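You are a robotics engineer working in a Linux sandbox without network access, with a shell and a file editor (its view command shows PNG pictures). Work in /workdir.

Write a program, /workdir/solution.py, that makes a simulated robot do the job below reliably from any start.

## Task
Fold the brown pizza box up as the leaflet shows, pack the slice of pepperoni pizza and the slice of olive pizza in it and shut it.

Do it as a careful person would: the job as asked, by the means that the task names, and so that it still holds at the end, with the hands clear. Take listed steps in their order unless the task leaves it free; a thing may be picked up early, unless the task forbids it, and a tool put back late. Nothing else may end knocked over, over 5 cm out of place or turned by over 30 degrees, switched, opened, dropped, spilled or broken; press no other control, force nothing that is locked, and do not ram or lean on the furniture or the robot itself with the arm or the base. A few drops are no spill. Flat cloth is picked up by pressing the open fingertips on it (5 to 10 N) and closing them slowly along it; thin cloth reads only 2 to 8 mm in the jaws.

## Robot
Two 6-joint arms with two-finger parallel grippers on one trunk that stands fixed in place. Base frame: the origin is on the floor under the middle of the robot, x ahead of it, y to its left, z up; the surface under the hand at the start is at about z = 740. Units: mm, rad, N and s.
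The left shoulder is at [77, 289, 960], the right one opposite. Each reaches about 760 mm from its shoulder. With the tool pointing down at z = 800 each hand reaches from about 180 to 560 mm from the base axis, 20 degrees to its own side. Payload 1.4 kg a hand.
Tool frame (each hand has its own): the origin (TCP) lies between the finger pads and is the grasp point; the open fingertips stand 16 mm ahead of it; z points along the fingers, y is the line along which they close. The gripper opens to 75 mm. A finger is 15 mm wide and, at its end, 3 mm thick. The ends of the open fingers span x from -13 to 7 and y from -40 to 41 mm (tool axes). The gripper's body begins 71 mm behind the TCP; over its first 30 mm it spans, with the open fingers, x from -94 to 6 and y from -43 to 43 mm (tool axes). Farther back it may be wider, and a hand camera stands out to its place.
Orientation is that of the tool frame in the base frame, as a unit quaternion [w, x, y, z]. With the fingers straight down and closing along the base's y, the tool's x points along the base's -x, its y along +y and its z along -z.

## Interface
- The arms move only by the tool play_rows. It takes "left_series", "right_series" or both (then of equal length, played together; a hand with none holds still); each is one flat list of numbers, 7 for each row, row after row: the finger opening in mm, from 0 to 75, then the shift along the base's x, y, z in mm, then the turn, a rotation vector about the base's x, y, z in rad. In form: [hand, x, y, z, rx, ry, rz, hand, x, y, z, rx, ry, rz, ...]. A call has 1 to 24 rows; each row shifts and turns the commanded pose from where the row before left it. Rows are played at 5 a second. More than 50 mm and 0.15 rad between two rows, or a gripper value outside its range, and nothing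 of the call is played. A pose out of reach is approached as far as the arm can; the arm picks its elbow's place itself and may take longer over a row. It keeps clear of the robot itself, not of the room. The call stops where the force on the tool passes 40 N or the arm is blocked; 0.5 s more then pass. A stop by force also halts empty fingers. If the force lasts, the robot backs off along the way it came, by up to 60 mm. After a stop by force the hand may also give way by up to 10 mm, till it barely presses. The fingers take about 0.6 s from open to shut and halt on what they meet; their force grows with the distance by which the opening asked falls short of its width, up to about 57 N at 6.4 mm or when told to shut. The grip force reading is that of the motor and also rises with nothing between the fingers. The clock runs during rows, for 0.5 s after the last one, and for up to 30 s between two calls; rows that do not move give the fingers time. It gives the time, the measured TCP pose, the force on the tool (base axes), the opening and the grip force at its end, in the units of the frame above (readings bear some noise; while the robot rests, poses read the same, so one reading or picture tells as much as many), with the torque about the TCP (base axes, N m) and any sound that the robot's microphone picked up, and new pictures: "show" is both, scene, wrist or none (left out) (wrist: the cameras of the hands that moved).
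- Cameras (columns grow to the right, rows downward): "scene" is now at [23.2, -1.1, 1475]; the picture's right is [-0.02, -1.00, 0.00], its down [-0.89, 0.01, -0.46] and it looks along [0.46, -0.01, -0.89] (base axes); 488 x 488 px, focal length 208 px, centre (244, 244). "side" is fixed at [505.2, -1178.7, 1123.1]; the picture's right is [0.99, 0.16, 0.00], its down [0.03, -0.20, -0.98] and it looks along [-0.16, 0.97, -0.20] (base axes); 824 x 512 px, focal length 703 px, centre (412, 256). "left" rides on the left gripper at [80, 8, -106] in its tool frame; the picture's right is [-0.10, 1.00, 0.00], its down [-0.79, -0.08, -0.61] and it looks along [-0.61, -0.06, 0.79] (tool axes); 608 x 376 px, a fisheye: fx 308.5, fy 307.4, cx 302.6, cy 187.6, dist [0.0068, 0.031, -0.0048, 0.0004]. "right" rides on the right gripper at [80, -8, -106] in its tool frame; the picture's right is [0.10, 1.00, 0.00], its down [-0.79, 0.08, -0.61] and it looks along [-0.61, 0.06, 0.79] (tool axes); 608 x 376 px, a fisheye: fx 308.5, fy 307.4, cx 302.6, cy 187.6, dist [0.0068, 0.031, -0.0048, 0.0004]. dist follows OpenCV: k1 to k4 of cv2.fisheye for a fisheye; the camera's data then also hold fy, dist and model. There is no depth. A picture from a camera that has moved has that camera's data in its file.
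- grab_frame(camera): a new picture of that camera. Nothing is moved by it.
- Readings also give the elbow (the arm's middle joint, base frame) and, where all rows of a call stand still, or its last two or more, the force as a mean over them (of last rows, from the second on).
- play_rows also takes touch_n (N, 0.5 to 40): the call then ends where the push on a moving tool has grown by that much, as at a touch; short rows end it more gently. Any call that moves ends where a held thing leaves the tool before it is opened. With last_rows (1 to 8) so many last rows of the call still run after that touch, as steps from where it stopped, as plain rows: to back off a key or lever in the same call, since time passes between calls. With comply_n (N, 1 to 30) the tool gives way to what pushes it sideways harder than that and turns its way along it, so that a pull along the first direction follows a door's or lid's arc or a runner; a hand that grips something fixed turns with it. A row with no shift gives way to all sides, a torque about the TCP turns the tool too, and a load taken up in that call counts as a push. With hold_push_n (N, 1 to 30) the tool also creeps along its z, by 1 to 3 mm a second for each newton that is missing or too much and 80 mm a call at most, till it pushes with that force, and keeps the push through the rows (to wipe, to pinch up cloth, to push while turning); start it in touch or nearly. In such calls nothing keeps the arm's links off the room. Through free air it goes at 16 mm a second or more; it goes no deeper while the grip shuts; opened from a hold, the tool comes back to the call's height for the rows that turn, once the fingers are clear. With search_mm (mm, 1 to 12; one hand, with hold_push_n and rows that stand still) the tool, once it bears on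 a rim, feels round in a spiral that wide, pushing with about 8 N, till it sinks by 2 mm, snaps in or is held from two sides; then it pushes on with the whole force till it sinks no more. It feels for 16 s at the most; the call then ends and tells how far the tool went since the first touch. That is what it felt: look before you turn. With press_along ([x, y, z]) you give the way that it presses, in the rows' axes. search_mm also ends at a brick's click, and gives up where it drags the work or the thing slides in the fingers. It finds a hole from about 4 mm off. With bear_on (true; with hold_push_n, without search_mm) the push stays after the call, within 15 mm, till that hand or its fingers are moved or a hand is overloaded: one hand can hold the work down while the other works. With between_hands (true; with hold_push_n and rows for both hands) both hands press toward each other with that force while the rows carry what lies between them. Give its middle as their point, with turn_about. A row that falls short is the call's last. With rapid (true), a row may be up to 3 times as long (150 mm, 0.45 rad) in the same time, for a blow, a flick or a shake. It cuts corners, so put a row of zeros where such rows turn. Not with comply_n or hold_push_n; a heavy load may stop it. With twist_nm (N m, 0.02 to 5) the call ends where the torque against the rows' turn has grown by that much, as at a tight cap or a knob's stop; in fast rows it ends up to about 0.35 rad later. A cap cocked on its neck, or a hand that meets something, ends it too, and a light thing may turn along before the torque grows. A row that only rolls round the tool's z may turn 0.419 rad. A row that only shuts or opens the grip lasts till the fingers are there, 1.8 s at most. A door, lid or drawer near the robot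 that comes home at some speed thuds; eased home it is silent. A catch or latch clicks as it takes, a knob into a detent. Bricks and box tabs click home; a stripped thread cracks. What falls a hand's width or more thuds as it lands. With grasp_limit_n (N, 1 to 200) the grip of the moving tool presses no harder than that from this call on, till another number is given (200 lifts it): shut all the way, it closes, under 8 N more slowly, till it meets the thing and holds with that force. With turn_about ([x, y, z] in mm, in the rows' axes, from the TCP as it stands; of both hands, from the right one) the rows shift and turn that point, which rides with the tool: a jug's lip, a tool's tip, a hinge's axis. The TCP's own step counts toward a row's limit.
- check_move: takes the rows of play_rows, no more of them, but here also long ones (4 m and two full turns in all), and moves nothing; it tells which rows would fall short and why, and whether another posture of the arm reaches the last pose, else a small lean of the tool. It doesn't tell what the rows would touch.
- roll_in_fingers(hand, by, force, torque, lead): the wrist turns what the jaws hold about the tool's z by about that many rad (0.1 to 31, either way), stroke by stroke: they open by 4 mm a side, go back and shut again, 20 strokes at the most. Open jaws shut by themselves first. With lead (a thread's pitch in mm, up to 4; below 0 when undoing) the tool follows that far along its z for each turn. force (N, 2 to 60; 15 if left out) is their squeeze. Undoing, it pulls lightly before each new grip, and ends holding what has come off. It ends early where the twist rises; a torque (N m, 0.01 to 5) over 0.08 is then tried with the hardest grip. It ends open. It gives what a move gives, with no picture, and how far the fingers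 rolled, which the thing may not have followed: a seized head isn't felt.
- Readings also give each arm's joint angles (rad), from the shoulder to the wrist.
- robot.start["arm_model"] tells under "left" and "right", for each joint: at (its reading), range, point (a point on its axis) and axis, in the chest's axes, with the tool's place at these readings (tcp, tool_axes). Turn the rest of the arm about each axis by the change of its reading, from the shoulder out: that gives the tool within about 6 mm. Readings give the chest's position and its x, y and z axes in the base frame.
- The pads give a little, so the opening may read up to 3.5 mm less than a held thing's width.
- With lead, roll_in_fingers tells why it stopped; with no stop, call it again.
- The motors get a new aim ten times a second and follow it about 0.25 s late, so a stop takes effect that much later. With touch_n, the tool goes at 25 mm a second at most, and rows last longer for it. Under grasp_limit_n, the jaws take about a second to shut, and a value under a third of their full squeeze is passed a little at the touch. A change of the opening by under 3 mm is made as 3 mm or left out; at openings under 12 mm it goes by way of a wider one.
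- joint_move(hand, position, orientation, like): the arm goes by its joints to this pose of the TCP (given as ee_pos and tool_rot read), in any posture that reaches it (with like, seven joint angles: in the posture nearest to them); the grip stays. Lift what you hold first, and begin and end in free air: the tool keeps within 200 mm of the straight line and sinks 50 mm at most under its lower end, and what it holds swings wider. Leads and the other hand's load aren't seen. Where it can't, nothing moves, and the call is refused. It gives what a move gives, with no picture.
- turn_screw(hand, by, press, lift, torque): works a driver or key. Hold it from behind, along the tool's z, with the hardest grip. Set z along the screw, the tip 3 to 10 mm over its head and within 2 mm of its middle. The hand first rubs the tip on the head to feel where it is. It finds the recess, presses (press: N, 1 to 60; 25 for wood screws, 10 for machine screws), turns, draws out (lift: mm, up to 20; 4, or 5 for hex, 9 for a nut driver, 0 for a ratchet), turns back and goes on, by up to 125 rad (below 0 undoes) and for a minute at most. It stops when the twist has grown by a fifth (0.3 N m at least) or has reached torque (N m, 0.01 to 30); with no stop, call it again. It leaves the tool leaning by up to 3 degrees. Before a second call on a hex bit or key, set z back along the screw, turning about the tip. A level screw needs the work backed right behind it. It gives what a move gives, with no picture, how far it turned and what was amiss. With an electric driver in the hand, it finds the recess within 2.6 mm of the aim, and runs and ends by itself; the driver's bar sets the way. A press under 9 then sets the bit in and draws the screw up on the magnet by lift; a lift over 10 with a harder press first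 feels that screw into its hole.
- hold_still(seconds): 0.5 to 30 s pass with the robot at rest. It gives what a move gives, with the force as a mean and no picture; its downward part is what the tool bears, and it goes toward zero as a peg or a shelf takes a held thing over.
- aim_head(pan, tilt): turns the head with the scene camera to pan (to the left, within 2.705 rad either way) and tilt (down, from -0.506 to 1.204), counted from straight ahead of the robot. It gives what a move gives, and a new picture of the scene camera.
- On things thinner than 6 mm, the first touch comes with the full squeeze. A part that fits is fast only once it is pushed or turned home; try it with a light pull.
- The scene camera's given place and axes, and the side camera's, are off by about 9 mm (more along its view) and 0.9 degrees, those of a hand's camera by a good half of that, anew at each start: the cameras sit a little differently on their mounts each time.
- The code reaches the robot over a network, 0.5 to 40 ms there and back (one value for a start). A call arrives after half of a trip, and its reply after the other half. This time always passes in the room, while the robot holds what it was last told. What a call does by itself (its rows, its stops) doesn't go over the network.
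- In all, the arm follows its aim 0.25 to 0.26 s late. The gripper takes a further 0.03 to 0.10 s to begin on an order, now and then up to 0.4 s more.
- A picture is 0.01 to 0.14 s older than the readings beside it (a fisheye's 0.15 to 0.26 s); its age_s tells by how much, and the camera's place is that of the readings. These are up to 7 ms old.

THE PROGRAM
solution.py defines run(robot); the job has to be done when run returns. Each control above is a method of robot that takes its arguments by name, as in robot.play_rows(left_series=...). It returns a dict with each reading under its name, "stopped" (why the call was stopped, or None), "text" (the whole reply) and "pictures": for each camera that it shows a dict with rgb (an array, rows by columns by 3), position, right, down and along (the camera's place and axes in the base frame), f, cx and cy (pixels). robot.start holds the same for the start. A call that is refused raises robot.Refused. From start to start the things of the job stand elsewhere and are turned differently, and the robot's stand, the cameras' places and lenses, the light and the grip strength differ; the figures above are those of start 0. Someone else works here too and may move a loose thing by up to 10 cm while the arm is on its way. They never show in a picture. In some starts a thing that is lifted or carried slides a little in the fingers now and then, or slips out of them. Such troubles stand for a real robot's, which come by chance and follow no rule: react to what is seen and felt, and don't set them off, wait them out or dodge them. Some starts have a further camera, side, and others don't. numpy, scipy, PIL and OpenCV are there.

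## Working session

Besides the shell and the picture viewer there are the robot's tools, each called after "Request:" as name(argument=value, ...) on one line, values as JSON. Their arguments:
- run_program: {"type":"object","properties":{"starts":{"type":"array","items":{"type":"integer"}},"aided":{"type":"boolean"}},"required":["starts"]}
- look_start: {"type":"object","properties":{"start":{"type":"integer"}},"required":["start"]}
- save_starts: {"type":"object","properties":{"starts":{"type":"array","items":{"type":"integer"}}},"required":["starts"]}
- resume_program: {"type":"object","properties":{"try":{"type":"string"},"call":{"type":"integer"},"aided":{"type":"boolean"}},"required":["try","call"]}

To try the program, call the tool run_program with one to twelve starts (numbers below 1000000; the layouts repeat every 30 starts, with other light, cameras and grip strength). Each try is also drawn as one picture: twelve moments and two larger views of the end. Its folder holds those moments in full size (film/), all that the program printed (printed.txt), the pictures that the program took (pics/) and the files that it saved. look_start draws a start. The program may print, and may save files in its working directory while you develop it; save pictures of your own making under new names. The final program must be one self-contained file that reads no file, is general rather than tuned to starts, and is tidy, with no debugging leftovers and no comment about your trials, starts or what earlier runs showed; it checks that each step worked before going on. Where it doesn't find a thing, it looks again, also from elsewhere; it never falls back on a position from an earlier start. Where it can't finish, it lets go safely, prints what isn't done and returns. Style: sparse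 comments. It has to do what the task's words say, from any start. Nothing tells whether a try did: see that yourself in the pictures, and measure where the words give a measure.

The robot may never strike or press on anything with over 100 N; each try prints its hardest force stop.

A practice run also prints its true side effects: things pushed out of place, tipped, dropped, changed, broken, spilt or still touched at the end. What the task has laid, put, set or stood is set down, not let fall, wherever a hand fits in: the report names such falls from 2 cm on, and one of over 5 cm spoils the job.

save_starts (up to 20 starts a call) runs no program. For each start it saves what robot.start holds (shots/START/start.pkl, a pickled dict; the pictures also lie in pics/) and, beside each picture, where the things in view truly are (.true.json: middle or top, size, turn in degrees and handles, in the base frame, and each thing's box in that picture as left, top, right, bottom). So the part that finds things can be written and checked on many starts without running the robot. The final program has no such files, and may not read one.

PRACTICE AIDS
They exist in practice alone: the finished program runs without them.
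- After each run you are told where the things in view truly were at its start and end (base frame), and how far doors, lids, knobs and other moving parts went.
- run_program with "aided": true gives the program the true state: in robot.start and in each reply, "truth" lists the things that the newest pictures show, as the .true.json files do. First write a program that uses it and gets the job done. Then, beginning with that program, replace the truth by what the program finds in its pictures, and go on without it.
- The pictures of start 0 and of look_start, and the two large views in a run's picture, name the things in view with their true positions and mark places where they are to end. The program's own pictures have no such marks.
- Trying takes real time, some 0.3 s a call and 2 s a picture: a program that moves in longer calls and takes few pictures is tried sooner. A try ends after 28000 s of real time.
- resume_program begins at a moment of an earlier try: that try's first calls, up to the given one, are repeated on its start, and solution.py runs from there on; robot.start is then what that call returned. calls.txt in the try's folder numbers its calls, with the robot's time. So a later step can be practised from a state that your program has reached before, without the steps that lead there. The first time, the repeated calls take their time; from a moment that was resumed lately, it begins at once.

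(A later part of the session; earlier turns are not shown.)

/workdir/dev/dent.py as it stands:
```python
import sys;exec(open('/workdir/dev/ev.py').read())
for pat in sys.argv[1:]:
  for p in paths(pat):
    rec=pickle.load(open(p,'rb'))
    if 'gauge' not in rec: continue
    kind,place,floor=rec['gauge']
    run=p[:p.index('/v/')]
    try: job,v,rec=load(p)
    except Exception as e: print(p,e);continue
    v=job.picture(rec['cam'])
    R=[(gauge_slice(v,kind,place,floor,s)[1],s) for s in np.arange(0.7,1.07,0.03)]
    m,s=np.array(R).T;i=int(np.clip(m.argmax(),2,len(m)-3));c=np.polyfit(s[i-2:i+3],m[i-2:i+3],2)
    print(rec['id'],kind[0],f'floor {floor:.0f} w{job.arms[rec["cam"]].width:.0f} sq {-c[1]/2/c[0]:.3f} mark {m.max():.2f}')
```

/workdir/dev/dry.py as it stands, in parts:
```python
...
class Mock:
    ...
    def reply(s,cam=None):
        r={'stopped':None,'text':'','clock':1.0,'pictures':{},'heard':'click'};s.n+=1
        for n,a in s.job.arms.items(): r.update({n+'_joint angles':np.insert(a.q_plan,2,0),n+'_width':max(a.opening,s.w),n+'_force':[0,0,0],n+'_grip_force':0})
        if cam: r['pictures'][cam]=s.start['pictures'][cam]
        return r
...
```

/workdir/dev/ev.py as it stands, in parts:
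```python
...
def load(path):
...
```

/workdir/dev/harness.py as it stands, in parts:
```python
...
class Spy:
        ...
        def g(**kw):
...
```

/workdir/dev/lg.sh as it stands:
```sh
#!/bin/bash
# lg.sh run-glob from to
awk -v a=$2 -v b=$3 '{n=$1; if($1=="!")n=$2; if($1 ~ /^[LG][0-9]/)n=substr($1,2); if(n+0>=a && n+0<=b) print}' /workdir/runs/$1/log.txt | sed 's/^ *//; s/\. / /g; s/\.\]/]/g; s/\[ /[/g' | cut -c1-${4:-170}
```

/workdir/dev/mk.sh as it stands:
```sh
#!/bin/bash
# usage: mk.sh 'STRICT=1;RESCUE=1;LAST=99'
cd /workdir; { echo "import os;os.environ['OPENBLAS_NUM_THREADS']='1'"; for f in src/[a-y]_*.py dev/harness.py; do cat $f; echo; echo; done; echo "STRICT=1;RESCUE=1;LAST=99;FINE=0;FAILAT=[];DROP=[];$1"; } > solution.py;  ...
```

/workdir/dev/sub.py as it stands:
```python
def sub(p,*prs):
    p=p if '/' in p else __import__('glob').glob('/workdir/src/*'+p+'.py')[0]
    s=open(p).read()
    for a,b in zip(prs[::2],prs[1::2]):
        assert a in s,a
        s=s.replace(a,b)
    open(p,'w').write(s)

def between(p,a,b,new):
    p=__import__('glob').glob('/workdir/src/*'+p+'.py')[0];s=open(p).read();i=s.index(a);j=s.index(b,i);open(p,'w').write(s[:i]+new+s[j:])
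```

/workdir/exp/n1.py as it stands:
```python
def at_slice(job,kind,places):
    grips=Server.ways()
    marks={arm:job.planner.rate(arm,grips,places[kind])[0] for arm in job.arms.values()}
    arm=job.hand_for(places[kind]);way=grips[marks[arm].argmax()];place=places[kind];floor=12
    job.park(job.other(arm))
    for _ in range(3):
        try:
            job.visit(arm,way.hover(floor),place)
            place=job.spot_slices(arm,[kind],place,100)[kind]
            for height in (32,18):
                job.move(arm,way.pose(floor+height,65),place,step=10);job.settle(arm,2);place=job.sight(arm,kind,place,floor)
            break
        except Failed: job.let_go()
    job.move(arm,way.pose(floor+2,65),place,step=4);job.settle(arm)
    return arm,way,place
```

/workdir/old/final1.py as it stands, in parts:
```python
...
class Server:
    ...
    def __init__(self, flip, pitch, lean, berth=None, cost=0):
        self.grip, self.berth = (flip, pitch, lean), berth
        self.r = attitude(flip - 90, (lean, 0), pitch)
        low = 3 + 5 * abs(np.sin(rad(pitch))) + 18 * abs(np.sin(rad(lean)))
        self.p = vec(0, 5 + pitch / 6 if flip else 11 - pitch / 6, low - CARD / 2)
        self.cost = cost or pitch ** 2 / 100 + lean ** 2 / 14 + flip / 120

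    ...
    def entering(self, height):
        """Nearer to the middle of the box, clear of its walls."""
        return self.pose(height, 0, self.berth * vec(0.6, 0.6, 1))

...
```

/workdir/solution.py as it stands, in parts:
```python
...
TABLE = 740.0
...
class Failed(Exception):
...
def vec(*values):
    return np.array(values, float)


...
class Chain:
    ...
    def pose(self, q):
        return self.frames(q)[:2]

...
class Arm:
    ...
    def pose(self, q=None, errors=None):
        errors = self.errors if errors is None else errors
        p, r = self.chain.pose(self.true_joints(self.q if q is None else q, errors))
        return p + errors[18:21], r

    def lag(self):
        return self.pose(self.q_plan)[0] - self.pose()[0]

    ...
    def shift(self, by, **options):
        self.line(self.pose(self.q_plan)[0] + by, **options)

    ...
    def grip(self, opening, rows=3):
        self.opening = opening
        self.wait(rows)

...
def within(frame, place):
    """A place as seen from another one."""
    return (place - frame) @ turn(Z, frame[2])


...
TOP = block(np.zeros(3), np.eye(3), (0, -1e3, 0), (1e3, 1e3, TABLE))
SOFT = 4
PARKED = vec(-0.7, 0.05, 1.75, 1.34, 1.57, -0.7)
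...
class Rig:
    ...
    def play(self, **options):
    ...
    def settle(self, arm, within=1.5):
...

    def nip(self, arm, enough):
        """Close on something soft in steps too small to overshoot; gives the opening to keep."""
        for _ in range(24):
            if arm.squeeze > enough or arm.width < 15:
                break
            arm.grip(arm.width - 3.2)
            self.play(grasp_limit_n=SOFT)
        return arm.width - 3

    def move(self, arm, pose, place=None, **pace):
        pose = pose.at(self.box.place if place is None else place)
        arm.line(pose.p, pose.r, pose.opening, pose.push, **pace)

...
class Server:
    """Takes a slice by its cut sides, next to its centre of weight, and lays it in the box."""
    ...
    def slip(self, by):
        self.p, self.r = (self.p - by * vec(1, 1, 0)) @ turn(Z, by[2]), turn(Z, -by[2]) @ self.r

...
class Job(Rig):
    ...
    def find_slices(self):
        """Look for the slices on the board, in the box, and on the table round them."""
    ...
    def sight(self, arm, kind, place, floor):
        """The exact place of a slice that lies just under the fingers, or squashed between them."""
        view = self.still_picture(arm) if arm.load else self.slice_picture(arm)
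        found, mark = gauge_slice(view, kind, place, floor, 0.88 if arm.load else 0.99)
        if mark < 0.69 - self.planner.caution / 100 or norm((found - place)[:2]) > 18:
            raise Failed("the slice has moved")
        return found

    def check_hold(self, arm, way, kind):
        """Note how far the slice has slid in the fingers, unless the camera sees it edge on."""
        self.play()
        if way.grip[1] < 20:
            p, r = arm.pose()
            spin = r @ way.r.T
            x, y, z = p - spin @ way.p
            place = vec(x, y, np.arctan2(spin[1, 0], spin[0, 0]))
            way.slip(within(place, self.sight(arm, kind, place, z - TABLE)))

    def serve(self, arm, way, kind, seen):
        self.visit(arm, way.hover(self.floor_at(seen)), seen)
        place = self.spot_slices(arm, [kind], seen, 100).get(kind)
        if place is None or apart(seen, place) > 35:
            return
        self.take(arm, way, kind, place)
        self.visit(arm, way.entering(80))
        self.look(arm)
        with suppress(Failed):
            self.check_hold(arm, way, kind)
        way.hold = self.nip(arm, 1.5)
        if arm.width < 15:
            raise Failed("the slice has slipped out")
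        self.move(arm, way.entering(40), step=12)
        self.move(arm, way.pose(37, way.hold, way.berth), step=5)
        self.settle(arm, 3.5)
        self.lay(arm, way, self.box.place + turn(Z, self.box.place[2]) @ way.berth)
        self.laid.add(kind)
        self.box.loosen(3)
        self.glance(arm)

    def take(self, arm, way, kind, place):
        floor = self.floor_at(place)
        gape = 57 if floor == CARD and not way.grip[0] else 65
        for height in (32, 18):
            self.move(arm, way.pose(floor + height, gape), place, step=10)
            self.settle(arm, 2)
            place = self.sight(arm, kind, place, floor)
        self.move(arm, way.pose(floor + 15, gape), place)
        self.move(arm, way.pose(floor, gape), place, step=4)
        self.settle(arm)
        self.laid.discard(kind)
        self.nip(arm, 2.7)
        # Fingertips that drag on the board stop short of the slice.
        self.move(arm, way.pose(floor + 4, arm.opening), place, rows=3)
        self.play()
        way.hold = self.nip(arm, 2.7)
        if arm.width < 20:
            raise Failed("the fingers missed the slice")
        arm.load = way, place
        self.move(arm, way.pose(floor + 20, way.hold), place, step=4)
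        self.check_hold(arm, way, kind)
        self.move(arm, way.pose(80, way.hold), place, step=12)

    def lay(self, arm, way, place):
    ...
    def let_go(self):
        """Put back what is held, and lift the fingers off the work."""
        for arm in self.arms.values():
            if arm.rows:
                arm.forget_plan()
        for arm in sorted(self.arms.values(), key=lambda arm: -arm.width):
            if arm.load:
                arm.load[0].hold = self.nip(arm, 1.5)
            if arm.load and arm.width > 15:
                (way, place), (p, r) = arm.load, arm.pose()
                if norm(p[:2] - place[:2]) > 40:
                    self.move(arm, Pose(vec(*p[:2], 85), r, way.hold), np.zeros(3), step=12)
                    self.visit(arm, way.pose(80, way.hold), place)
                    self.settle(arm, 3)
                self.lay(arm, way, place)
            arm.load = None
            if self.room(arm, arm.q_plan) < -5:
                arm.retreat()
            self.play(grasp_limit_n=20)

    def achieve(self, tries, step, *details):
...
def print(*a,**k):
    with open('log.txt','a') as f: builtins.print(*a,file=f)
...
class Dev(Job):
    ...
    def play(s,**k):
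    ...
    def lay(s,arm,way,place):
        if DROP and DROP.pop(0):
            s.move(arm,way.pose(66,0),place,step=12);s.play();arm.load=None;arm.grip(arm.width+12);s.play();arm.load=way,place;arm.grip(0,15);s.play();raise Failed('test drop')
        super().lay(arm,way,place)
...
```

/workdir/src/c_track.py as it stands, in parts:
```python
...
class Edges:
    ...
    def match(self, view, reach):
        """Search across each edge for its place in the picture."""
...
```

```bash
cd /workdir && cat dev/sub.py; sed -n '/    def serve/,/    def rake/p;/    def let_go/,/    def achieve/p' old/final1.py; grep -n "hold\b" src/e_moves.py; grep -n "squeeze\b\|\.force" src/*.py
```

```text
def sub(p,*prs):
    p=p if '/' in p else __import__('glob').glob('/workdir/src/*'+p+'.py')[0]
    s=open(p).read()
    for a,b in zip(prs[::2],prs[1::2]):
        assert a in s,a
        s=s.replace(a,b)
    open(p,'w').write(s)

def between(p,a,b,new):
    p=__import__('glob').glob('/workdir/src/*'+p+'.py')[0];s=open(p).read();i=s.index(a);j=s.index(b,i);open(p,'w').write(s[:i]+new+s[j:])
    def serve(self, arm, way, kind, seen):
        self.visit(arm, way.hover(self.floor_at(seen)), seen)
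        place = self.spot_slices(arm, [kind], seen, 100).get(kind)
        if place is None or apart(seen, place) > 35:
            return
        self.take(arm, way, kind, place)
        self.visit(arm, way.entering(80))
        self.look(arm)
        with suppress(Failed):
            self.check_hold(arm, way, kind)
        if arm.width < 15:
            raise Failed("the slice has slipped out")
        self.move(arm, way.entering(40), step=12)
        self.move(arm, way.pose(37, 0, way.berth), step=5)
        self.settle(arm, 3.5)
        self.lay(arm, way, self.box.place + turn(Z, self.box.place[2]) @ way.berth)
        self.laid.add(kind)
        self.box.loosen(3)
        self.glance(arm)

    def take(self, arm, way, kind, place):
        floor = self.floor_at(place)
        gape = 57 if floor == CARD and not way.grip[0] else 65
        for height in (32, 18):
            self.move(arm, way.pose(floor + height, gape), place, step=10)
            self.settle(arm, 2)
            place = self.sight(arm, kind, place, floor)
        self.move(arm, way.pose(floor + 15, gape), place)
        self.move(arm, way.pose(floor, gape), place, step=4)
        self.settle(arm)
        self.laid.discard(kind)
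        self.clench(arm, SOFT)
        # Fingertips that drag on the board stop short of the slice.
        self.move(arm, way.pose(floor + 4, 0), place, rows=3)
        self.clench(arm, SOFT)
        if arm.width < 20:
            raise Failed("the fingers missed the slice")
        arm.load = way, place
        self.move(arm, way.pose(floor + 20, 0), place, step=4)
        self.check_hold(arm, way, kind)
        self.move(arm, way.pose(80, 0), place, step=12)

    def lay(self, arm, way, place):
        floor = self.floor_at(place)
        self.move(arm, way.pose(floor + 9, 0), place, step=10)
        self.settle(arm, 2)
        self.move(arm, way.pose(floor + 1, 0), place, step=3)
        self.play()
        arm.load = None
        arm.grip(arm.width + 12)
        self.play()
        self.move(arm, way.pose(floor + 20, arm.opening), place, step=7)
        self.move(arm, way.pose(85, arm.opening), place, step=15)

    def rake(self, kind, place):
    def let_go(self):
        """Put back what is held, and lift the fingers off the work."""
        for arm in self.arms.values():
            if arm.rows:
                arm.forget_plan()
        for arm in sorted(self.arms.values(), key=lambda arm: -arm.width):
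            if arm.load:
                self.clench(arm, SOFT)
            if arm.load and arm.width > 15:
                (way, place), (p, r) = arm.load, arm.pose()
                if norm(p[:2] - place[:2]) > 40:
                    self.move(arm, Pose(vec(*p[:2], 85), r), np.zeros(3), step=12)
                    self.visit(arm, way.pose(80, 0), place)
                    self.settle(arm, 3)
                self.lay(arm, way, place)
            arm.load = None
            if self.room(arm, arm.q_plan) < -5:
                arm.retreat()
            self.play(grasp_limit_n=20)

    def achieve(self, tries, step, *details):
251:        """Drawn outward, the ridge creases further although the ears hold the inner wall up."""
352:        self.grip, self.berth, self.hold = (flip, pitch, lean), berth, 0
372:        return self.pose(height, self.hold, self.berth * vec(0.6, 0.6, 1))
src/b_arm.py:31:        self.width, self.squeeze, self.force = (
src/d_rig.py:171:            if arm.squeeze > enough or arm.width < 15:
src/g_job.py:287:            harder = firm * np.clip(27 - arm.force[2], 0, 12)
```

```bash
cd /workdir && python3 - <<'P'
import sys;sys.path.insert(0,'dev')
from sub import *
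between('rig','    def nip(','    def move(','''    def nip(self, arm):
        """Shut the fingers on something soft, in one unbroken call."""
        arm.grip(0, 16)
        self.play(grasp_limit_n=SOFT)

''')
sub('rig','SOFT = 4','SOFT = 3')
sub('arm','''        self.width, self.squeeze, self.force = (
            reply[f"{self.side}_{name}"] for name in ("width", "grip_force", "force"))''','''        self.width, self.force = reply[self.side + "_width"], reply[self.side + "_force"]''')
sub('moves','self.grip, self.berth, self.hold = (flip, pitch, lean), berth, 0','self.grip, self.berth = (flip, pitch, lean), berth','self.pose(height, self.hold,','self.pose(height, 0,')
sub('job','        way.hold = self.nip(arm, 1.5)\n','','''        self.nip(arm, 2.7)
        # Fingertips that drag on the board stop short of the slice.
        self.move(arm, way.pose(floor + 4, arm.opening), place, rows=3)
        self.play()
        way.hold = self.nip(arm, 2.7)
''','''        self.nip(arm)
        # Fingertips that drag on the board stop short of the slice.
        self.move(arm, way.pose(floor + 4, 0), place, rows=3)
        self.nip(arm)
''','arm.load[0].hold = self.nip(arm, 1.5)','self.nip(arm)',', r, way.hold)',', r)','way.hold','0')
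P
grep -n "\.hold\b" src/*.py
cat > exp/n5.py <<'P'
def exp(job):
    job.achieve(4,job.survey)
    places=job.find_slices()
    for kind in places:
        arm,way,place=at_slice(job,kind,places);g=way.grip;o=''
        job.move(arm,way.pose(50,65),place,step=10)
        for i in range(N):
          try:
            way=Server(*g);job.take(arm,way,kind,place);job.play();place=arm.load[1];a=f' {arm.width:.0f}/{job.robot.last[arm.side+"_grip_force"]:.1f}'
            for d in (-60,60): arm.shift(vec(0,d,0),step=30)
            job.play();t=job.robot.T.get(f'slice of {kind} pizza',{});o+=a+f't{t.get("tilt")}'
            job.lay(arm,way,place);job.play(grasp_limit_n=200)
          except Failed as e:
            o+=' FAIL';job.let_go();places[kind]=place;arm,way,place=at_slice(job,kind,places);job.move(arm,way.pose(50,65),place,step=10)
        print('T',kind[0],g,o)
P
dev/mk.sh 'STRICT=0;RESCUE=0;N=12'; cat exp/n1.py exp/n5.py >> solution.py
```

```text
(no output)
```

Request:
run_program(starts=[223,227,215,232], aided=true)

```text
start 223: the program ran to its end; ended at 901 s after 635 calls; force stops 0; side effects: none; picture: runs/115_start223/film.png
truly, at the start (base frame, mm): brown pizza box middle [407.0, 174.0, 741.0], turned 21.0 degrees; slice of pepperoni pizza middle [371.0, -225.0, 761.0], turned -85.0 degrees; brown pizza box inside top [406.0, 176.0, 743.0], turned 21.0 degrees; slice of olive pizza middle [342.0, -122.0, 761.0], turned 97.0 degrees; wooden serving board middle [357.0, -174.0, 746.0], turned 15.0 degrees; brown pizza box left front ear middle [347.0, 25.0, 741.0], turned to -0.0 degrees (shut 90.0, open 0.0); brown pizza box left side middle [304.0, 134.0, 741.0], turned to 0.0 degrees (shut 90.0, open 0.0);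 brown pizza box left back ear middle [262.0, 241.0, 741.0], turned to 0.0 degrees (shut 90.0, open 0.0); brown pizza box inner wall middle [469.0, 16.0, 741.0], turned to 0.0 degrees (shut 90.0, open 0.0); brown pizza box back wall middle [364.0, 282.0, 741.0], turned to -0.0 degrees (shut 90.0, open 0.0); brown pizza box wall top middle [459.0, 41.0, 741.0], turned to -0.0 degrees (shut 90.0, open 0.0); brown pizza box front wall middle [449.0, 67.0, 741.0], turned to -0.0 degrees (shut 90.0, open 0.0); brown pizza box left lid wing middle [229.0, 351.0, 741.0], turned to 0.0 degrees (shut 90.0, open 0.0); brown pizza box lid middle [324.0, 385.0, 741.0], turned to 0.0 degrees (shut 90.0, open 0.0); brown pizza box right side middle [510.0, 215.0, 741.0], turned to 0.0 degrees (shut 90.0, open 0.0); brown pizza box right back ear middle [467.0, 322.0, 741.0], turned to 0.0 degrees (shut 90.0, open 0.0)
truly, at the end (base frame, mm): brown pizza box middle [407.0, 174.0, 741.0], turned 21.0 degrees; slice of pepperoni pizza middle [381.0, -211.0, 761.0], turned -88.0 degrees; brown pizza box inside top [406.0, 176.0, 743.0], turned 21.0 degrees; slice of olive pizza middle [338.0, -99.0, 761.0], turned 95.0 degrees; wooden serving board middle [357.0, -174.0, 746.0], turned 15.0 degrees; brown pizza box left front ear middle [347.0, 25.0, 741.0], turned to -0.0 degrees (shut 90.0, open 0.0); brown pizza box inner wall middle [469.0, 16.0, 741.0], turned to 0.0 degrees (shut 90.0, open 0.0); brown pizza box wall top middle [459.0, 41.0, 741.0], turned to -0.0 degrees (shut 90.0, open 0.0); brown pizza box front wall middle [449.0, 67.0, 741.0], turned to -0.0 degrees (shut 90.0, open 0.0); brown pizza box lid flap middle [285.0, 483.0, 741.0], turned to 0.0 degrees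 (shut 90.0, open 0.0); brown pizza box left side middle [304.0, 134.0, 741.0], turned to 0.0 degrees (shut 90.0, open 0.0); brown pizza box left lid wing middle [229.0, 351.0, 741.0], turned to 0.0 degrees (shut 90.0, open 0.0); brown pizza box lid middle [324.0, 385.0, 741.0], turned to 0.0 degrees (shut 90.0, open 0.0); brown pizza box right lid wing middle [416.0, 425.0, 741.0], turned to 0.0 degrees (shut 90.0, open 0.0); brown pizza box right front ear middle [553.0, 105.0, 741.0], turned to -0.0 degrees (shut 90.0, open 0.0); brown pizza box back wall middle [364.0, 282.0, 741.0], turned to -0.0 degrees (shut 90.0, open 0.0)
truly, parts that move: brown pizza box left front ear turns from 90 (shut) to 0 (open) degrees: -0 at the start, -0 to -0 on the way, -0 at the end; brown pizza box left side turns from 90 (shut) to 0 (open) degrees: 0 at the start, 0 to 0 on the way, 0 at the end; brown pizza box left back ear turns from 90 (shut) to 0 (open) degrees: 0 at the start, 0 to 0 on the way, 0 at the end; brown pizza box inner wall turns from 90 (shut) to 0 (open) degrees: 0 at the start, 0 to 0 on the way, 0 at the end; brown pizza box back wall turns from 90 (shut) to 0 (open) degrees: -0 at the start, -0 to -0 on the way, -0 at the end; brown pizza box wall top turns from 90 (shut) to 0 (open) degrees: -0 at the start, -0 to -0 on the way, -0 at the end; brown pizza box front wall turns from 90 (shut) to 0 (open) degrees: -0 at the start, -0 to -0 on the way, -0 at the end; brown pizza box left lid wing turns from 90 (shut) to 0 (open) degrees: 0 at the start, 0 to 0 on the way, 0 at the end

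start 227: the program ran to its end; ended at 899 s after 627 calls; force stops 0; side effects: none; picture: runs/115_start227/film.png
truly, at the start (base frame, mm): brown pizza box middle [309.0, 186.0, 741.0], turned -5.0 degrees; slice of pepperoni pizza middle [401.0, -115.0, 761.0], turned 64.0 degrees; brown pizza box inside top [309.0, 188.0, 743.0], turned -5.0 degrees; slice of olive pizza middle [374.0, -219.0, 761.0], turned -114.0 degrees; brown pizza box right side middle [420.0, 176.0, 741.0], turned to 0.0 degrees (shut 90.0, open 0.0); brown pizza box inner wall middle [294.0, 16.0, 741.0], turned to 0.0 degrees (shut 90.0, open 0.0); brown pizza box back wall middle [319.0, 301.0, 741.0], turned to -0.0 degrees (shut 90.0, open 0.0); wooden serving board middle [388.0, -167.0, 746.0], turned 164.0 degrees; brown pizza box wall top middle [297.0, 43.0, 741.0], turned to -0.0 degrees (shut 90.0, open 0.0); brown pizza box right back ear middle [429.0, 291.0, 741.0], turned to 0.0 degrees (shut 90.0, open 0.0); brown pizza box front wall middle [299.0, 71.0, 741.0], turned to -0.0 degrees (shut 90.0, open 0.0); brown pizza box left side middle [199.0, 196.0, 741.0], turned to 0.0 degrees (shut 90.0, open 0.0); brown pizza box right front ear middle [409.0, 59.0, 741.0], turned to -0.0 degrees (shut 90.0, open 0.0); brown pizza box left back ear middle [209.0, 310.0, 741.0], turned to 0.0 degrees (shut 90.0, open 0.0); brown pizza box left front ear middle [189.0, 79.0, 741.0], turned to -0.0 degrees (shut 90.0, open 0.0); brown pizza box lid middle [329.0, 411.0, 741.0], turned to 0.0 degrees (shut 90.0, open 0.0)
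truly, at the end (base frame, mm): brown pizza box middle [309.0, 186.0, 741.0], turned -5.0 degrees; slice of pepperoni pizza middle [423.0, -114.0, 761.0], turned 70.0 degrees; brown pizza box inside top [309.0, 188.0, 743.0], turned -5.0 degrees; slice of olive pizza middle [390.0, -207.0, 761.0], turned -114.0 degrees; wooden serving board middle [388.0, -167.0, 746.0], turned 164.0 degrees; brown pizza box left lid wing middle [229.0, 423.0, 741.0], turned to 0.0 degrees (shut 90.0, open 0.0); brown pizza box lid flap middle [338.0, 517.0, 741.0], turned to 0.0 degrees (shut 90.0, open 0.0); brown pizza box lid middle [329.0, 411.0, 741.0], turned to 0.0 degrees (shut 90.0, open 0.0); brown pizza box inner wall middle [294.0, 16.0, 741.0], turned to 0.0 degrees (shut 90.0, open 0.0); brown pizza box right front ear middle [409.0, 59.0, 741.0], turned to -0.0 degrees (shut 90.0, open 0.0); brown pizza box wall top middle [297.0, 43.0, 741.0], turned to -0.0 degrees (shut 90.0, open 0.0); brown pizza box left back ear middle [209.0, 310.0, 741.0], turned to 0.0 degrees (shut 90.0, open 0.0); brown pizza box back wall middle [319.0, 301.0, 741.0], turned to -0.0 degrees (shut 90.0, open 0.0); brown pizza box front wall middle [299.0, 71.0, 741.0], turned to -0.0 degrees (shut 90.0, open 0.0); brown pizza box right lid wing middle [430.0, 406.0, 741.0], turned to 0.0 degrees (shut 90.0, open 0.0); brown pizza box right back ear middle [429.0, 291.0, 741.0], turned to 0.0 degrees (shut 90.0, open 0.0)
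truly, parts that move: brown pizza box right side turns from 90 (shut) to 0 (open) degrees: 0 at the start, 0 to 0 on the way, 0 at the end; brown pizza box inner wall turns from 90 (shut) to 0 (open) degrees: 0 at the start, 0 to 0 on the way, 0 at the end; brown pizza box back wall turns from 90 (shut) to 0 (open) degrees: -0 at the start, -0 to -0 on the way, -0 at the end; brown pizza box wall top turns from 90 (shut) to 0 (open) degrees: -0 at the start, -0 to -0 on the way, -0 at the end; brown pizza box right back ear turns from 90 (shut) to 0 (open) degrees: 0 at the start, 0 to 0 on the way, 0 at the end; brown pizza box front wall turns from 90 (shut) to 0 (open) degrees: -0 at the start, -0 to -0 on the way, -0 at the end; brown pizza box left side turns from 90 (shut) to 0 (open) degrees: 0 at the start, 0 to 0 on the way, 0 at the end; brown pizza box right front ear turns from 90 (shut) to 0 (open) degrees: -0 at the start, -0 to -0 on the way, -0 at the end

start 215: the program ran to its end; ended at 876 s after 615 calls; force stops 0; side effects: none; picture: runs/115_start215/film.png
truly, at the start (base frame, mm): brown pizza box middle [442.0, 63.0, 741.0], turned -17.0 degrees; slice of pepperoni pizza middle [369.0, -365.0, 761.0], turned -105.0 degrees; brown pizza box inside top [443.0, 64.0, 743.0], turned -17.0 degrees; slice of olive pizza middle [377.0, -258.0, 761.0], turned 77.0 degrees; brown pizza box left lid wing middle [413.0, 312.0, 741.0], turned to 0.0 degrees (shut 90.0, open 0.0); wooden serving board middle [373.0, -312.0, 746.0], turned -5.0 degrees; brown pizza box left back ear middle [371.0, 205.0, 741.0], turned to 0.0 degrees (shut 90.0, open 0.0); brown pizza box inner wall middle [393.0, -100.0, 741.0], turned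 to 0.0 degrees (shut 90.0, open 0.0); brown pizza box lid flap middle [540.0, 380.0, 741.0], turned to 0.0 degrees (shut 90.0, open 0.0); brown pizza box lid middle [509.0, 279.0, 741.0], turned to 0.0 degrees (shut 90.0, open 0.0); brown pizza box wall top middle [400.0, -74.0, 741.0], turned to -0.0 degrees (shut 90.0, open 0.0); brown pizza box front wall middle [409.0, -48.0, 741.0], turned to -0.0 degrees (shut 90.0, open 0.0); brown pizza box left front ear middle [302.0, -17.0, 741.0], turned to -0.0 degrees (shut 90.0, open 0.0); brown pizza box back wall middle [476.0, 173.0, 741.0], turned to -0.0 degrees (shut 90.0, open 0.0); brown pizza box right front ear middle [514.0, -82.0, 741.0], turned to -0.0 degrees (shut 90.0, open 0.0); brown pizza box left side middle [337.0, 95.0, 741.0], turned to 0.0 degrees (shut 90.0, open 0.0)
truly, at the end (base frame, mm): brown pizza box middle [442.0, 63.0, 741.0], turned -17.0 degrees; slice of pepperoni pizza middle [408.0, -325.0, 761.0], turned -111.0 degrees; brown pizza box inside top [443.0, 64.0, 743.0], turned -17.0 degrees; slice of olive pizza middle [376.0, -257.0, 761.0], turned 78.0 degrees; wooden serving board middle [372.0, -313.0, 746.0], turned -5.0 degrees; brown pizza box inner wall middle [393.0, -100.0, 741.0], turned to 0.0 degrees (shut 90.0, open 0.0); brown pizza box wall top middle [400.0, -74.0, 741.0], turned to -0.0 degrees (shut 90.0, open 0.0); brown pizza box front wall middle [409.0, -48.0, 741.0], turned to -0.0 degrees (shut 90.0, open 0.0); brown pizza box right front ear middle [514.0, -82.0, 741.0], turned to -0.0 degrees (shut 90.0, open 0.0); brown pizza box left front ear middle [302.0, -17.0, 741.0], turned to -0.0 degrees (shut 90.0, open 0.0); brown pizza box left lid wing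 middle [413.0, 312.0, 741.0], turned to 0.0 degrees (shut 90.0, open 0.0); brown pizza box right side middle [548.0, 30.0, 741.0], turned to 0.0 degrees (shut 90.0, open 0.0); brown pizza box left side middle [337.0, 95.0, 741.0], turned to 0.0 degrees (shut 90.0, open 0.0); brown pizza box left back ear middle [371.0, 205.0, 741.0], turned to 0.0 degrees (shut 90.0, open 0.0); brown pizza box lid flap middle [540.0, 380.0, 741.0], turned to 0.0 degrees (shut 90.0, open 0.0); brown pizza box lid middle [509.0, 279.0, 741.0], turned to 0.0 degrees (shut 90.0, open 0.0)
truly, parts that move: brown pizza box left lid wing turns from 90 (shut) to 0 (open) degrees: 0 at the start, 0 to 0 on the way, 0 at the end; brown pizza box left back ear turns from 90 (shut) to 0 (open) degrees: 0 at the start, 0 to 0 on the way, 0 at the end; brown pizza box inner wall turns from 90 (shut) to 0 (open) degrees: 0 at the start, 0 to 0 on the way, 0 at the end; brown pizza box lid flap turns from 90 (shut) to 0 (open) degrees: 0 at the start, 0 to 0 on the way, 0 at the end; brown pizza box lid turns from 90 (shut) to 0 (open) degrees: 0 at the start, 0 to 0 on the way, 0 at the end; brown pizza box wall top turns from 90 (shut) to 0 (open) degrees: -0 at the start, -0 to -0 on the way, -0 at the end; brown pizza box front wall turns from 90 (shut) to 0 (open) degrees: -0 at the start, -0 to -0 on the way, -0 at the end; brown pizza box left front ear turns from 90 (shut) to 0 (open) degrees: -0 at the start, -0 to -0 on the way, -0 at the end

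start 232: the program ran to its end; ended at 897 s after 639 calls; force stops 0; side effects: none; picture: runs/115_start232/film.png
truly, at the start (base frame, mm): brown pizza box middle [330.0, 124.0, 741.0], turned 3.0 degrees; slice of pepperoni pizza middle [505.0, -343.0, 761.0], turned -105.0 degrees; brown pizza box inside top [330.0, 125.0, 743.0], turned 3.0 degrees; slice of olive pizza middle [513.0, -236.0, 761.0], turned 77.0 degrees; brown pizza box left front ear middle [225.0, 1.0, 741.0], turned to -0.0 degrees (shut 90.0, open 0.0); brown pizza box front wall middle [336.0, 8.0, 741.0], turned to -0.0 degrees (shut 90.0, open 0.0); brown pizza box wall top middle [337.0, -19.0, 741.0], turned to -0.0 degrees (shut 90.0, open 0.0); brown pizza box inner wall middle [338.0, -46.0, 741.0], turned to 0.0 degrees (shut 90.0, open 0.0); brown pizza box left side middle [220.0, 119.0, 741.0], turned to 0.0 degrees (shut 90.0, open 0.0); brown pizza box right front ear middle [446.0, 12.0, 741.0], turned to -0.0 degrees (shut 90.0, open 0.0); brown pizza box right side middle [441.0, 129.0, 741.0], turned to 0.0 degrees (shut 90.0, open 0.0); brown pizza box left back ear middle [215.0, 234.0, 741.0], turned to 0.0 degrees (shut 90.0, open 0.0); brown pizza box back wall middle [325.0, 239.0, 741.0], turned to -0.0 degrees (shut 90.0, open 0.0); brown pizza box right back ear middle [436.0, 244.0, 741.0], turned to 0.0 degrees (shut 90.0, open 0.0); brown pizza box left lid wing middle [219.0, 348.0, 741.0], turned to 0.0 degrees (shut 90.0, open 0.0); brown pizza box lid middle [320.0, 350.0, 741.0], turned to 0.0 degrees (shut 90.0, open 0.0)
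truly, at the end (base frame, mm): brown pizza box middle [330.0, 124.0, 741.0], turned 3.0 degrees; slice of pepperoni pizza middle [517.0, -345.0, 761.0], turned -107.0 degrees; brown pizza box inside top [330.0, 125.0, 743.0], turned 3.0 degrees; slice of olive pizza middle [528.0, -228.0, 761.0], turned 72.0 degrees; wooden serving board middle [509.0, -289.0, 746.0], turned -5.0 degrees; brown pizza box lid flap middle [315.0, 456.0, 741.0], turned to 0.0 degrees (shut 90.0, open 0.0); brown pizza box right front ear middle [446.0, 12.0, 741.0], turned to -0.0 degrees (shut 90.0, open 0.0); brown pizza box inner wall middle [338.0, -46.0, 741.0], turned to 0.0 degrees (shut 90.0, open 0.0); brown pizza box left lid wing middle [219.0, 348.0, 741.0], turned to 0.0 degrees (shut 90.0, open 0.0); brown pizza box lid middle [320.0, 350.0, 741.0], turned to 0.0 degrees (shut 90.0, open 0.0); brown pizza box wall top middle [337.0, -19.0, 741.0], turned to -0.0 degrees (shut 90.0, open 0.0); brown pizza box front wall middle [336.0, 8.0, 741.0], turned to -0.0 degrees (shut 90.0, open 0.0); brown pizza box right lid wing middle [421.0, 358.0, 741.0], turned to 0.0 degrees (shut 90.0, open 0.0); brown pizza box left back ear middle [215.0, 234.0, 741.0], turned to 0.0 degrees (shut 90.0, open 0.0); brown pizza box back wall middle [325.0, 239.0, 741.0], turned to -0.0 degrees (shut 90.0, open 0.0); brown pizza box right side middle [441.0, 129.0, 741.0], turned to 0.0 degrees (shut 90.0, open 0.0)
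truly, parts that move: brown pizza box left front ear turns from 90 (shut) to 0 (open) degrees: -0 at the start, -0 to -0 on the way, -0 at the end; brown pizza box front wall turns from 90 (shut) to 0 (open) degrees: -0 at the start, -0 to -0 on the way, -0 at the end; brown pizza box wall top turns from 90 (shut) to 0 (open) degrees: -0 at the start, -0 to -0 on the way, -0 at the end; brown pizza box inner wall turns from 90 (shut) to 0 (open) degrees: 0 at the start, 0 to 0 on the way, 0 at the end; brown pizza box left side turns from 90 (shut) to 0 (open) degrees: 0 at the start, 0 to 0 on the way, 0 at the end; brown pizza box right front ear turns from 90 (shut) to 0 (open) degrees: -0 at the start, -0 to -0 on the way, -0 at the end; brown pizza box right side turns from 90 (shut) to 0 (open) degrees: 0 at the start, 0 to 0 on the way, 0 at the end; brown pizza box left back ear turns from 90 (shut) to 0 (open) degrees: 0 at the start, 0 to 0 on the way, 0 at the end
```

```bash
cd /workdir; for r in runs/115*; do echo $r; grep "^T\|^V\|^END\|FAILED" $r/log.txt | sed 's/np.float64//g' | cut -c1-260; grep -c "held thing" $r/log.txt; done
```

```text
runs/115_start215
T p ((180.0), (8.0), (0.0))  48/2.4t2 46/2.8t1 47/3.0t1 47/3.0t1 45/5.6t0 47/2.7t1 44/6.1t1 44/4.0t1 47/3.8t1 46/4.6t0 44/6.0t1 43/5.5t1
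T o ((0.0), (8.0), (0.0))  39/5.1t0 39/5.6t1 40/5.1t0 42/2.8t0 38/6.6t0 38/6.1t0 36/2.9t0 36/7.5t0 37/3.1t1 36/5.3t1 36/6.3t0 36/5.7t0
0
runs/115_start223
T p ((180.0), (8.0), (0.0))  48/2.1t1 46/2.8t1 46/4.3t0 45/4.4t0 47/2.3t1 46/1.9t1 46/3.0t0 45/2.5t1 47/2.0t0 45/3.3t1 43/3.7t1 42/4.2t1
T o ((0.0), (8.0), (0.0))  40/8.5t1 40/2.9t1 39/5.3t1 41/2.2t1 40/3.9t1 38/5.6t1 41/2.6t1 39/5.8t0 41/2.3t0 38/5.2t1 41/2.4t0 39/6.3t1
0
runs/115_start227
T p ((0.0), (8.0), (0.0))  35/7.4t0 36/5.0t1 37/5.4t0 37/3.8t1 36/5.9t0 36/7.4t0 38/3.4t0 37/3.5t1 37/5.7t1 37/4.3t1 33/7.6t1 38/1.4t0
T o ((180.0), (8.0), (0.0))  46/4.3t1 44/5.1t4 45/5.1t0 47/3.0t0 45/4.5t1 47/2.9t0 FAIL 46/3.0t1 45/4.5t1 46/2.6t0 47/2.8t0 46/4.0t1
1
runs/115_start232
T p ((180.0), (8.0), (0.0))  45/3.9t1 43/5.0t1 46/2.9t1 46/2.5t0 45/6.5t0 44/3.8t0 46/2.7t0 45/3.4t0 43/7.1t1 46/4.8t1 45/4.6t1 FAIL
T o ((0.0), (8.0), (0.0))  42/3.4t0 40/6.9t1 43/3.0t0 40/3.9t1 41/2.7t0 40/6.4t0 43/2.6t0 43/3.0t1 41/4.3t0 40/6.5t0 40/6.1t1 40/5.3t0
1
```

```bash
cd /workdir && export OMP_NUM_THREADS=1; sed -i "s/    run=p\[:p.index('\/v\/')\]/    if floor>13: continue/" dev/dent.py; (python3 dev/dent.py 115_start215 115_start223 > /tmp/a.txt) & python3 dev/dent.py 115_start227 115_start232 > /tmp/b.txt; wait; cat /tmp/a.txt /tmp/b.txt | awk 'NR%2==0{split($1,a,":"); k=a[2] $2; if(k!=o)printf "\n%s",k; o=k; printf " %.2f",$7}'; echo; for s in 215 223 227 232; do grep " nip:" runs/115_start$s/log.txt | sed 's/.* w\([0-9.]*\) g\([0-9.]*\).*/\1\/\2/' | paste -d'>' - - | tr '\n' ' '; echo; done; grep -h -B4 -A3 "held thing" runs/115*/log.txt | cut -c1-130
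```

```text
215p 1.03 1.03 1.01 1.02 1.02 1.03 1.02 1.03 1.03 1.02 1.03 1.03 1.02
215o 1.02 1.02 1.02 1.01 1.02 1.02 1.02 1.02 1.00 0.96 0.96 0.96 0.96
223p 0.99 0.99 0.98 0.99 0.99 0.98 0.98 0.99 0.98 0.99 0.99 0.98 0.99
223o 1.00 1.00 1.00 1.00 1.00 1.00 1.00 1.00 1.00 1.00 1.00 1.00 1.00
227p 1.02 1.01 0.98 0.98 0.99 0.98 0.99 0.98 0.97 0.97 0.97 0.97 0.97
227o 1.01 1.01 1.01 1.02 1.02 1.01 1.01 1.01 1.01 1.02 1.02 1.01 1.02 1.01
232p 0.98 0.98 0.99 0.99 0.98 0.98 0.98 0.98 0.99 0.99 1.00 0.99 0.98 0.99
232o 0.99 0.99 0.99 0.98 0.99 0.99 0.99 0.98 0.98 0.98 0.99 0.99 0.99
47.6/3.0>47.6/2.6 46.2/2.1>46.2/2.5 46.9/3.2>46.9/2.8 46.6/3.1>46.6/2.8 45.0/5.3>45.0/5.3 46.8/3.6>46.8/3.0 43.6/6.3>43.6/6.8 49.2/1.6>44.5/3.7 47.3/3.1>47.3/3.7 45.4/5.0>45.5/5.4 44.0/5.6>44.0/5.6 43.6/7.6>43.3/5.0 38.7/5.5>38.7/5.2 39.2/5.3>39.2/5.1 39.8/4.6>39.8/5.0 42.5/3.0>42.5/3.3 38.0/6.5>38.0/5.9 37.5/6.3>37.5/6.0 38.0/5.8>38.0/6.0 36.0/8.3>36.3/7.6 36.7/3.3>36.7/4.0 36.2/6.2>36.2/6.1 36.3/7.2>36.3/6.8 36.2/6.1>36.2/6.2 
47.6/2.5>47.6/2.0 46.4/2.5>46.4/2.0 45.8/4.1>45.8/4.1 44.6/3.9>44.6/4.2 47.2/2.4>47.2/2.5 45.8/2.4>45.8/2.1 46.2/2.8>46.2/3.5 45.2/3.2>45.2/3.4 46.8/2.1>46.8/2.3 45.4/2.5>45.6/2.6 43.4/3.6>43.4/4.3 42.4/4.8>42.4/4.8 39.2/5.1>39.2/5.0 40.0/3.1>40.0/3.2 39.2/5.2>39.2/5.1 41.2/2.5>41.2/2.7 40.0/3.6>40.0/3.3 37.8/5.4>37.8/5.2 41.2/2.9>41.2/2.8 38.8/5.5>39.0/5.7 40.8/2.1>40.8/2.6 38.4/4.7>38.4/5.0 40.8/2.3>40.8/2.4 38.6/6.7>38.6/6.3 
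35.3/8.1>35.3/7.1 36.4/5.1>36.4/4.7 36.7/5.5>36.7/5.2 37.0/3.4>37.0/3.4 36.4/5.7>36.4/5.9 35.6/7.6>35.6/7.6 37.5/3.3>37.2/3.5 37.0/4.1>37.0/3.8 36.7/5.0>36.7/5.7 37.0/3.5>37.0/3.9 38.9/2.5>33.3/6.7 38.4/2.8>38.4/1.4 45.9/4.1>45.6/4.3 45.9/1.3>44.2/5.4 45.1/5.6>45.1/4.9 46.8/2.7>46.8/3.3 45.4/4.7>45.1/4.7 47.0/3.3>47.0/3.0 48.7/2.2>48.7/2.4 0.0/45.1>46.2/3.8 46.2/3.6>45.4/4.2 45.4/4.5>46.2/2.8 46.2/3.1>47.0/2.4 47.0/2.9>46.2/3.7 46.2/3.7> 
45.0/3.6>45.0/3.3 43.4/5.0>43.4/4.8 46.0/3.2>46.0/3.2 45.8/3.0>45.8/2.2 44.7/5.6>44.7/5.8 44.5/3.5>44.5/3.7 45.8/2.6>45.8/2.7 44.7/3.9>44.7/4.0 43.4/7.2>43.4/7.2 45.5/5.3>45.5/5.5 45.0/5.0>45.0/5.1 47.1/2.4>47.1/2.0 0.0/39.4>41.9/3.3 41.9/3.4>43.9/1.9 39.8/7.2>43.4/3.1 43.4/3.1>40.0/4.3 40.0/4.9>40.8/2.7 40.8/2.8>40.0/6.3 40.0/6.2>42.6/2.8 42.6/2.7>42.6/2.8 42.6/3.8>41.1/5.0 41.1/4.6>40.3/6.6 40.3/7.2>39.3/5.7 39.5/5.7>39.8/5.7 39.8/6.2> 
    496 take:2518 r[ 116. -390. 13.] lag[1.8 1.6 1.2] w65.0 g0.0 F[ 2. -0. -0.] |  309 186 741 -5.0 0
    497 take:2518 r[ 120. -387. 16.] lag[-2.5 -1. -1.8] w65.0 g0.1 F[-0. -1. -1.] |  309 186 741 -5.0 0
    498 nip:1224 r[ 121. -387. 17.] lag[-3.3 -1.2 -3.2] w48.7 g2.2 F[ 0. -0. -0.] |  309 186 741 -5.0 0
    499 nip:1224 r[ 122. -387. 19.] lag[-4.6 -1.7 -1.1] w48.7 g2.4 F[ 1. 0. -0.] |  309 186 741 -5.0 0
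! 500 stopped in row 5 (right hand): the held thing left the tool; the commanded pose is now the measured one
    500 check_hold:2481 r[ 120. -387. 36.] lag[-2.8 -1.1 -1.7] w33.3 g0.0 F[ 1. -0. -1.] |  309 186 741 -5.0 0
    503 nip:1224 r[ 119. -388. 36.] lag[-0.3 0.7 0. ] w0.0 g45.1 F[-0. 0. 0.] |  309 186 741 -5.0 0
    504 let_go:2672 r[ 118. -383. 116.] lag[-3.3 -2.6 -5.6] w0.0 g44.3 F[-0. -1. -1.] |  309 186 741 -5.0 0
--
    334 nip:1224 r[ 168. -479. 22.] lag[-4.8 2.1 -3.4] w47.1 g2.0 F[ 1. -0. -1.] |  330 124 741 3.0 0
    335 check_hold:2481 r[ 162. -478. 33.] lag[0.7 0.8 1.5] w47.1 g1.8 F[ 0. 0. -2.] |  330 124 741 3.0 0
    336 sight:2473 r[ 162. -478. 33.] lag[1.2 0.7 1.5] w47.1 g1.8 F[ 0. -0. -1.] |  330 124 741 3.0 0
  G337 pepperoni 0.88 sq0.88 floor 32 moved [ 0.6 -6.9  0.6] err [-10.1   1.5   1.3] 24.0 14
! 338 stopped in row 4 (right hand): the held thing left the tool; the commanded pose is now the measured one
    338 exp:2931 r[ 168. -479. 71.] lag[ 1.6 0.5 11.5] w27.8 g0.1 F[ 1. 1. -0.] |  330 124 741 3.0 0
    341 nip:1224 r[ 167. -479. 70.] lag[0. 0. 0.] w0.0 g39.4 F[-0. -0. -0.] |  330 124 741 3.0 0
    342 travel:1232 r[ 151. -473. 82.] lag[ 1.9 -2.1 -1.9] w69.9 g0.0 F[ 3. -1. -0.] |  330 124 741 3.0 0
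```

```bash
cd /workdir && dev/lg.sh 115_start232 328 336 110; python3 - <<'P'
import re,glob,numpy as np
for f in sorted(glob.glob('runs/115*/log.txt')):
    o='';prev=None
    for l in open(f):
        m=re.match(r'    \d+ (\w+):\d+ .\[(.*?)\] lag\[(.*?)\] w([\d.]+) g([\d.]+) F\[(.*?)\]',l)
        if m:
            if m[1]=='nip' and prev=='take': cur=f"{float(m[3].split()[2]):+.0f},{float(m[6].split()[2]):.0f}"
            prev=m[1];g=m[5]
        m=re.match(r'  G(\d+) (\w+) ([\d.]+) sq0.88 floor (-?\d+) moved \[(.*?)\] err (\[.*?\]|None) (\S+) (\S+)',l)
        if m: o+=f" {m[2][0]}({cur},g{float(g):.0f},y{float(m[5].split()[1]):.0f},t{m[8]})"
    print(f.split('/')[1],o)
P
```

```text
328 sight:2473 r[162 -476 31] lag[1.7 -0.2 -0 ] w66.0 g0.0 F[2 -0 -0] |  330 124 741 3.0 0
G329 pepperoni 0.93 sq0.99 floor 12 moved [0.5 -0.2  0.6] err [-3.7 -0.1  0.8] 12.0 0
330 take:2518 r[159 -477 15] lag[3.8 0.6 -0.5] w66.0 g0.0 F[-1 -0 0] |  330 124 741 3.0 0
331 take:2518 r[164 -479 15] lag[-1 1.9 -0.3] w66.0 g0.0 F[-1 0 -0] |  330 124 741 3.0 0
332 take:2518 r[165 -478 15] lag[-0.3 1 -0.7] w66.0 g0.1 F[-2 1 0] |  330 124 741 3.0 0
333 nip:1224 r[165 -478 16] lag[-0.8 1.1 -1 ] w47.1 g2.4 F[-3 0 0] |  330 124 741 3.0 0
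334 nip:1224 r[168 -479 22] lag[-4.8 2.1 -3.4] w47.1 g2.0 F[1 -0 -1] |  330 124 741 3.0 0
335 check_hold:2481 r[162 -478 33] lag[0.7 0.8 1.5] w47.1 g1.8 F[0 0 -2] |  330 124 741 3.0 0
336 sight:2473 r[162 -478 33] lag[1.2 0.7 1.5] w47.1 g1.8 F[0 -0 -1] |  330 124 741 3.0 0
115_start215  p(+0,1,g3,y-2,t1) p(-0,0,g2,y-0,t0) p(+1,1,g3,y-0,t1) p(+1,1,g2,y-0,t0) p(+0,1,g5,y-3,t1) p(+1,1,g4,y-1,t0) p(+1,3,g6,y-0,t1) p(+1,2,g3,y-8,t0) p(+0,1,g3,y-3,t0) p(+1,2,g5,y-3,t0) p(+0,0,g6,y-1,t0) p(+2,2,g5,y1,t1) o(+1,3,g5,y-1,t0) o(-1,1,g6,y-1,t0) o(+2,2,g5,y-2,t0) o(+0,-0,g3,y-4,t1) o(+1,1,g6,y-1,t0) o(+1,1,g6,y0,t0) o(+1,2,g6,y-1,t1) o(+1,1,g8,y-2,t0) o(+1,2,g3,y3,t1) o(-0,-0,g6,y-1,t0) o(-0,-0,g7,y-1,t0) o(+0,1,g6,y-1,t0)
115_start223  p(+0,1,g2,y-2,t1) p(+2,1,g2,y-1,t0) p(-0,0,g4,y-4,t0) p(-1,1,g4,y-3,t0) p(+0,1,g2,y-2,t0) p(-0,0,g2,y-1,t1) p(+1,1,g3,y-2,t0) p(+2,1,g3,y1,t0) p(-0,1,g2,y-3,t0) p(+1,1,g3,y0,t0) p(+1,1,g4,y2,t0) p(+1,1,g5,y2,t1) o(+1,1,g5,y-1,t0) o(-1,1,g3,y2,t0) o(-0,1,g5,y-0,t0) o(+1,3,g2,y-0,t0) o(+1,2,g3,y1,t0) o(-0,1,g5,y1,t0) o(+0,0,g3,y-0,t0) o(+1,3,g6,y-1,t0) o(+0,0,g3,y1,t0) o(-0,0,g5,y-0,t0) o(-2,-0,g3,y1,t0) o(-0,1,g7,y-2,t0)
115_start227  p(+1,3,g8,y-1,t1) p(+0,1,g5,y1,t1) p(+1,-0,g5,y0,t1) p(+0,1,g3,y3,t2) p(+1,1,g6,y-1,t1) p(+1,0,g7,y-1,t1) p(+1,1,g3,y1,t0) p(-0,1,g4,y2,t1) p(+0,1,g6,y-1,t0) p(+1,1,g4,y1,t1) p(+1,2,g7,y8,t1) p(+1,3,g2,y2,t0) o(+1,3,g3,y-1,t0) o(+1,3,g5,y-2,t4) o(+1,2,g5,y-3,t0) o(+1,1,g3,y-2,t0) o(+1,3,g4,y1,t0) o(+1,1,g3,y-3,t1) o(+1,1,g3,y-2,t1) o(+1,1,g5,y-3,t0) o(+1,0,g3,y-1,t0) o(+1,1,g3,y-2,t0) o(-0,0,g4,y-4,t1)
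115_start232  p(-0,0,g4,y-2,t0) p(+4,2,g4,y2,t1) p(+1,0,g3,y-2,t1) p(+2,1,g3,y1,t0) p(+3,1,g6,y-3,t1) p(+1,-0,g4,y2,t1) p(+3,1,g3,y-0,t0) p(+3,1,g4,y1,t0) p(+1,1,g8,y-3,t0) p(+2,1,g4,y-4,t1) p(+2,1,g5,y-3,t0) p(-1,0,g2,y-7,t14) o(-1,2,g3,y2,t0) o(+1,2,g8,y0,t0) o(+3,2,g3,y-3,t0) o(+1,1,g5,y2,t0) o(-1,-0,g3,y2,t0) o(-2,-0,g6,y0,t0) o(-2,-0,g3,y1,t0) o(+4,2,g3,y-4,t0) o(-0,3,g5,y2,t1) o(+2,1,g7,y-2,t0) o(+1,2,g6,y2,t0) o(+0,-0,g6,y0,t1)
```

```bash
cd /workdir && python3 - <<'P'
import sys;sys.path.insert(0,'dev')
from sub import *
between('job','    def check_hold(','    def serve(','''    def check_hold(self, arm, way, kind, allowed=20):
        """Note how far the slice has slid in the fingers, unless the camera sees it edge on."""
        self.play()
        if way.grip[1] < 20:
            p, r = arm.pose()
            spin = r @ way.r.T
            x, y, z = p - spin @ way.p
            place = vec(x, y, np.arctan2(spin[1, 0], spin[0, 0]))
            slid = within(place, self.sight(arm, kind, place, z - TABLE))
            way.slip(slid)
            if abs(slid[1]) > allowed:
                raise Failed("the slice hangs loose")

''')
sub('job','''        self.move(arm, way.pose(floor, gape), place, step=4)
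        self.settle(arm)
''','''        self.move(arm, way.pose(floor, gape), place, step=4)
        self.settle(arm, 2.5)
        if arm.lag()[2] < 0:
            arm.shift((arm.lag()[2] - 1) * Z, rows=3)
''','''        self.check_hold(arm, way, kind)
        self.move(arm, way.pose(80, 0)''','''        self.check_hold(arm, way, kind, 5.5 + self.planner.caution / 2)
        self.move(arm, way.pose(80, 0)''')
P
dev/mk.sh 'STRICT=0;RESCUE=0;N=10'; cat exp/n1.py exp/n5.py >> solution.py
```

```text
(no output)
```

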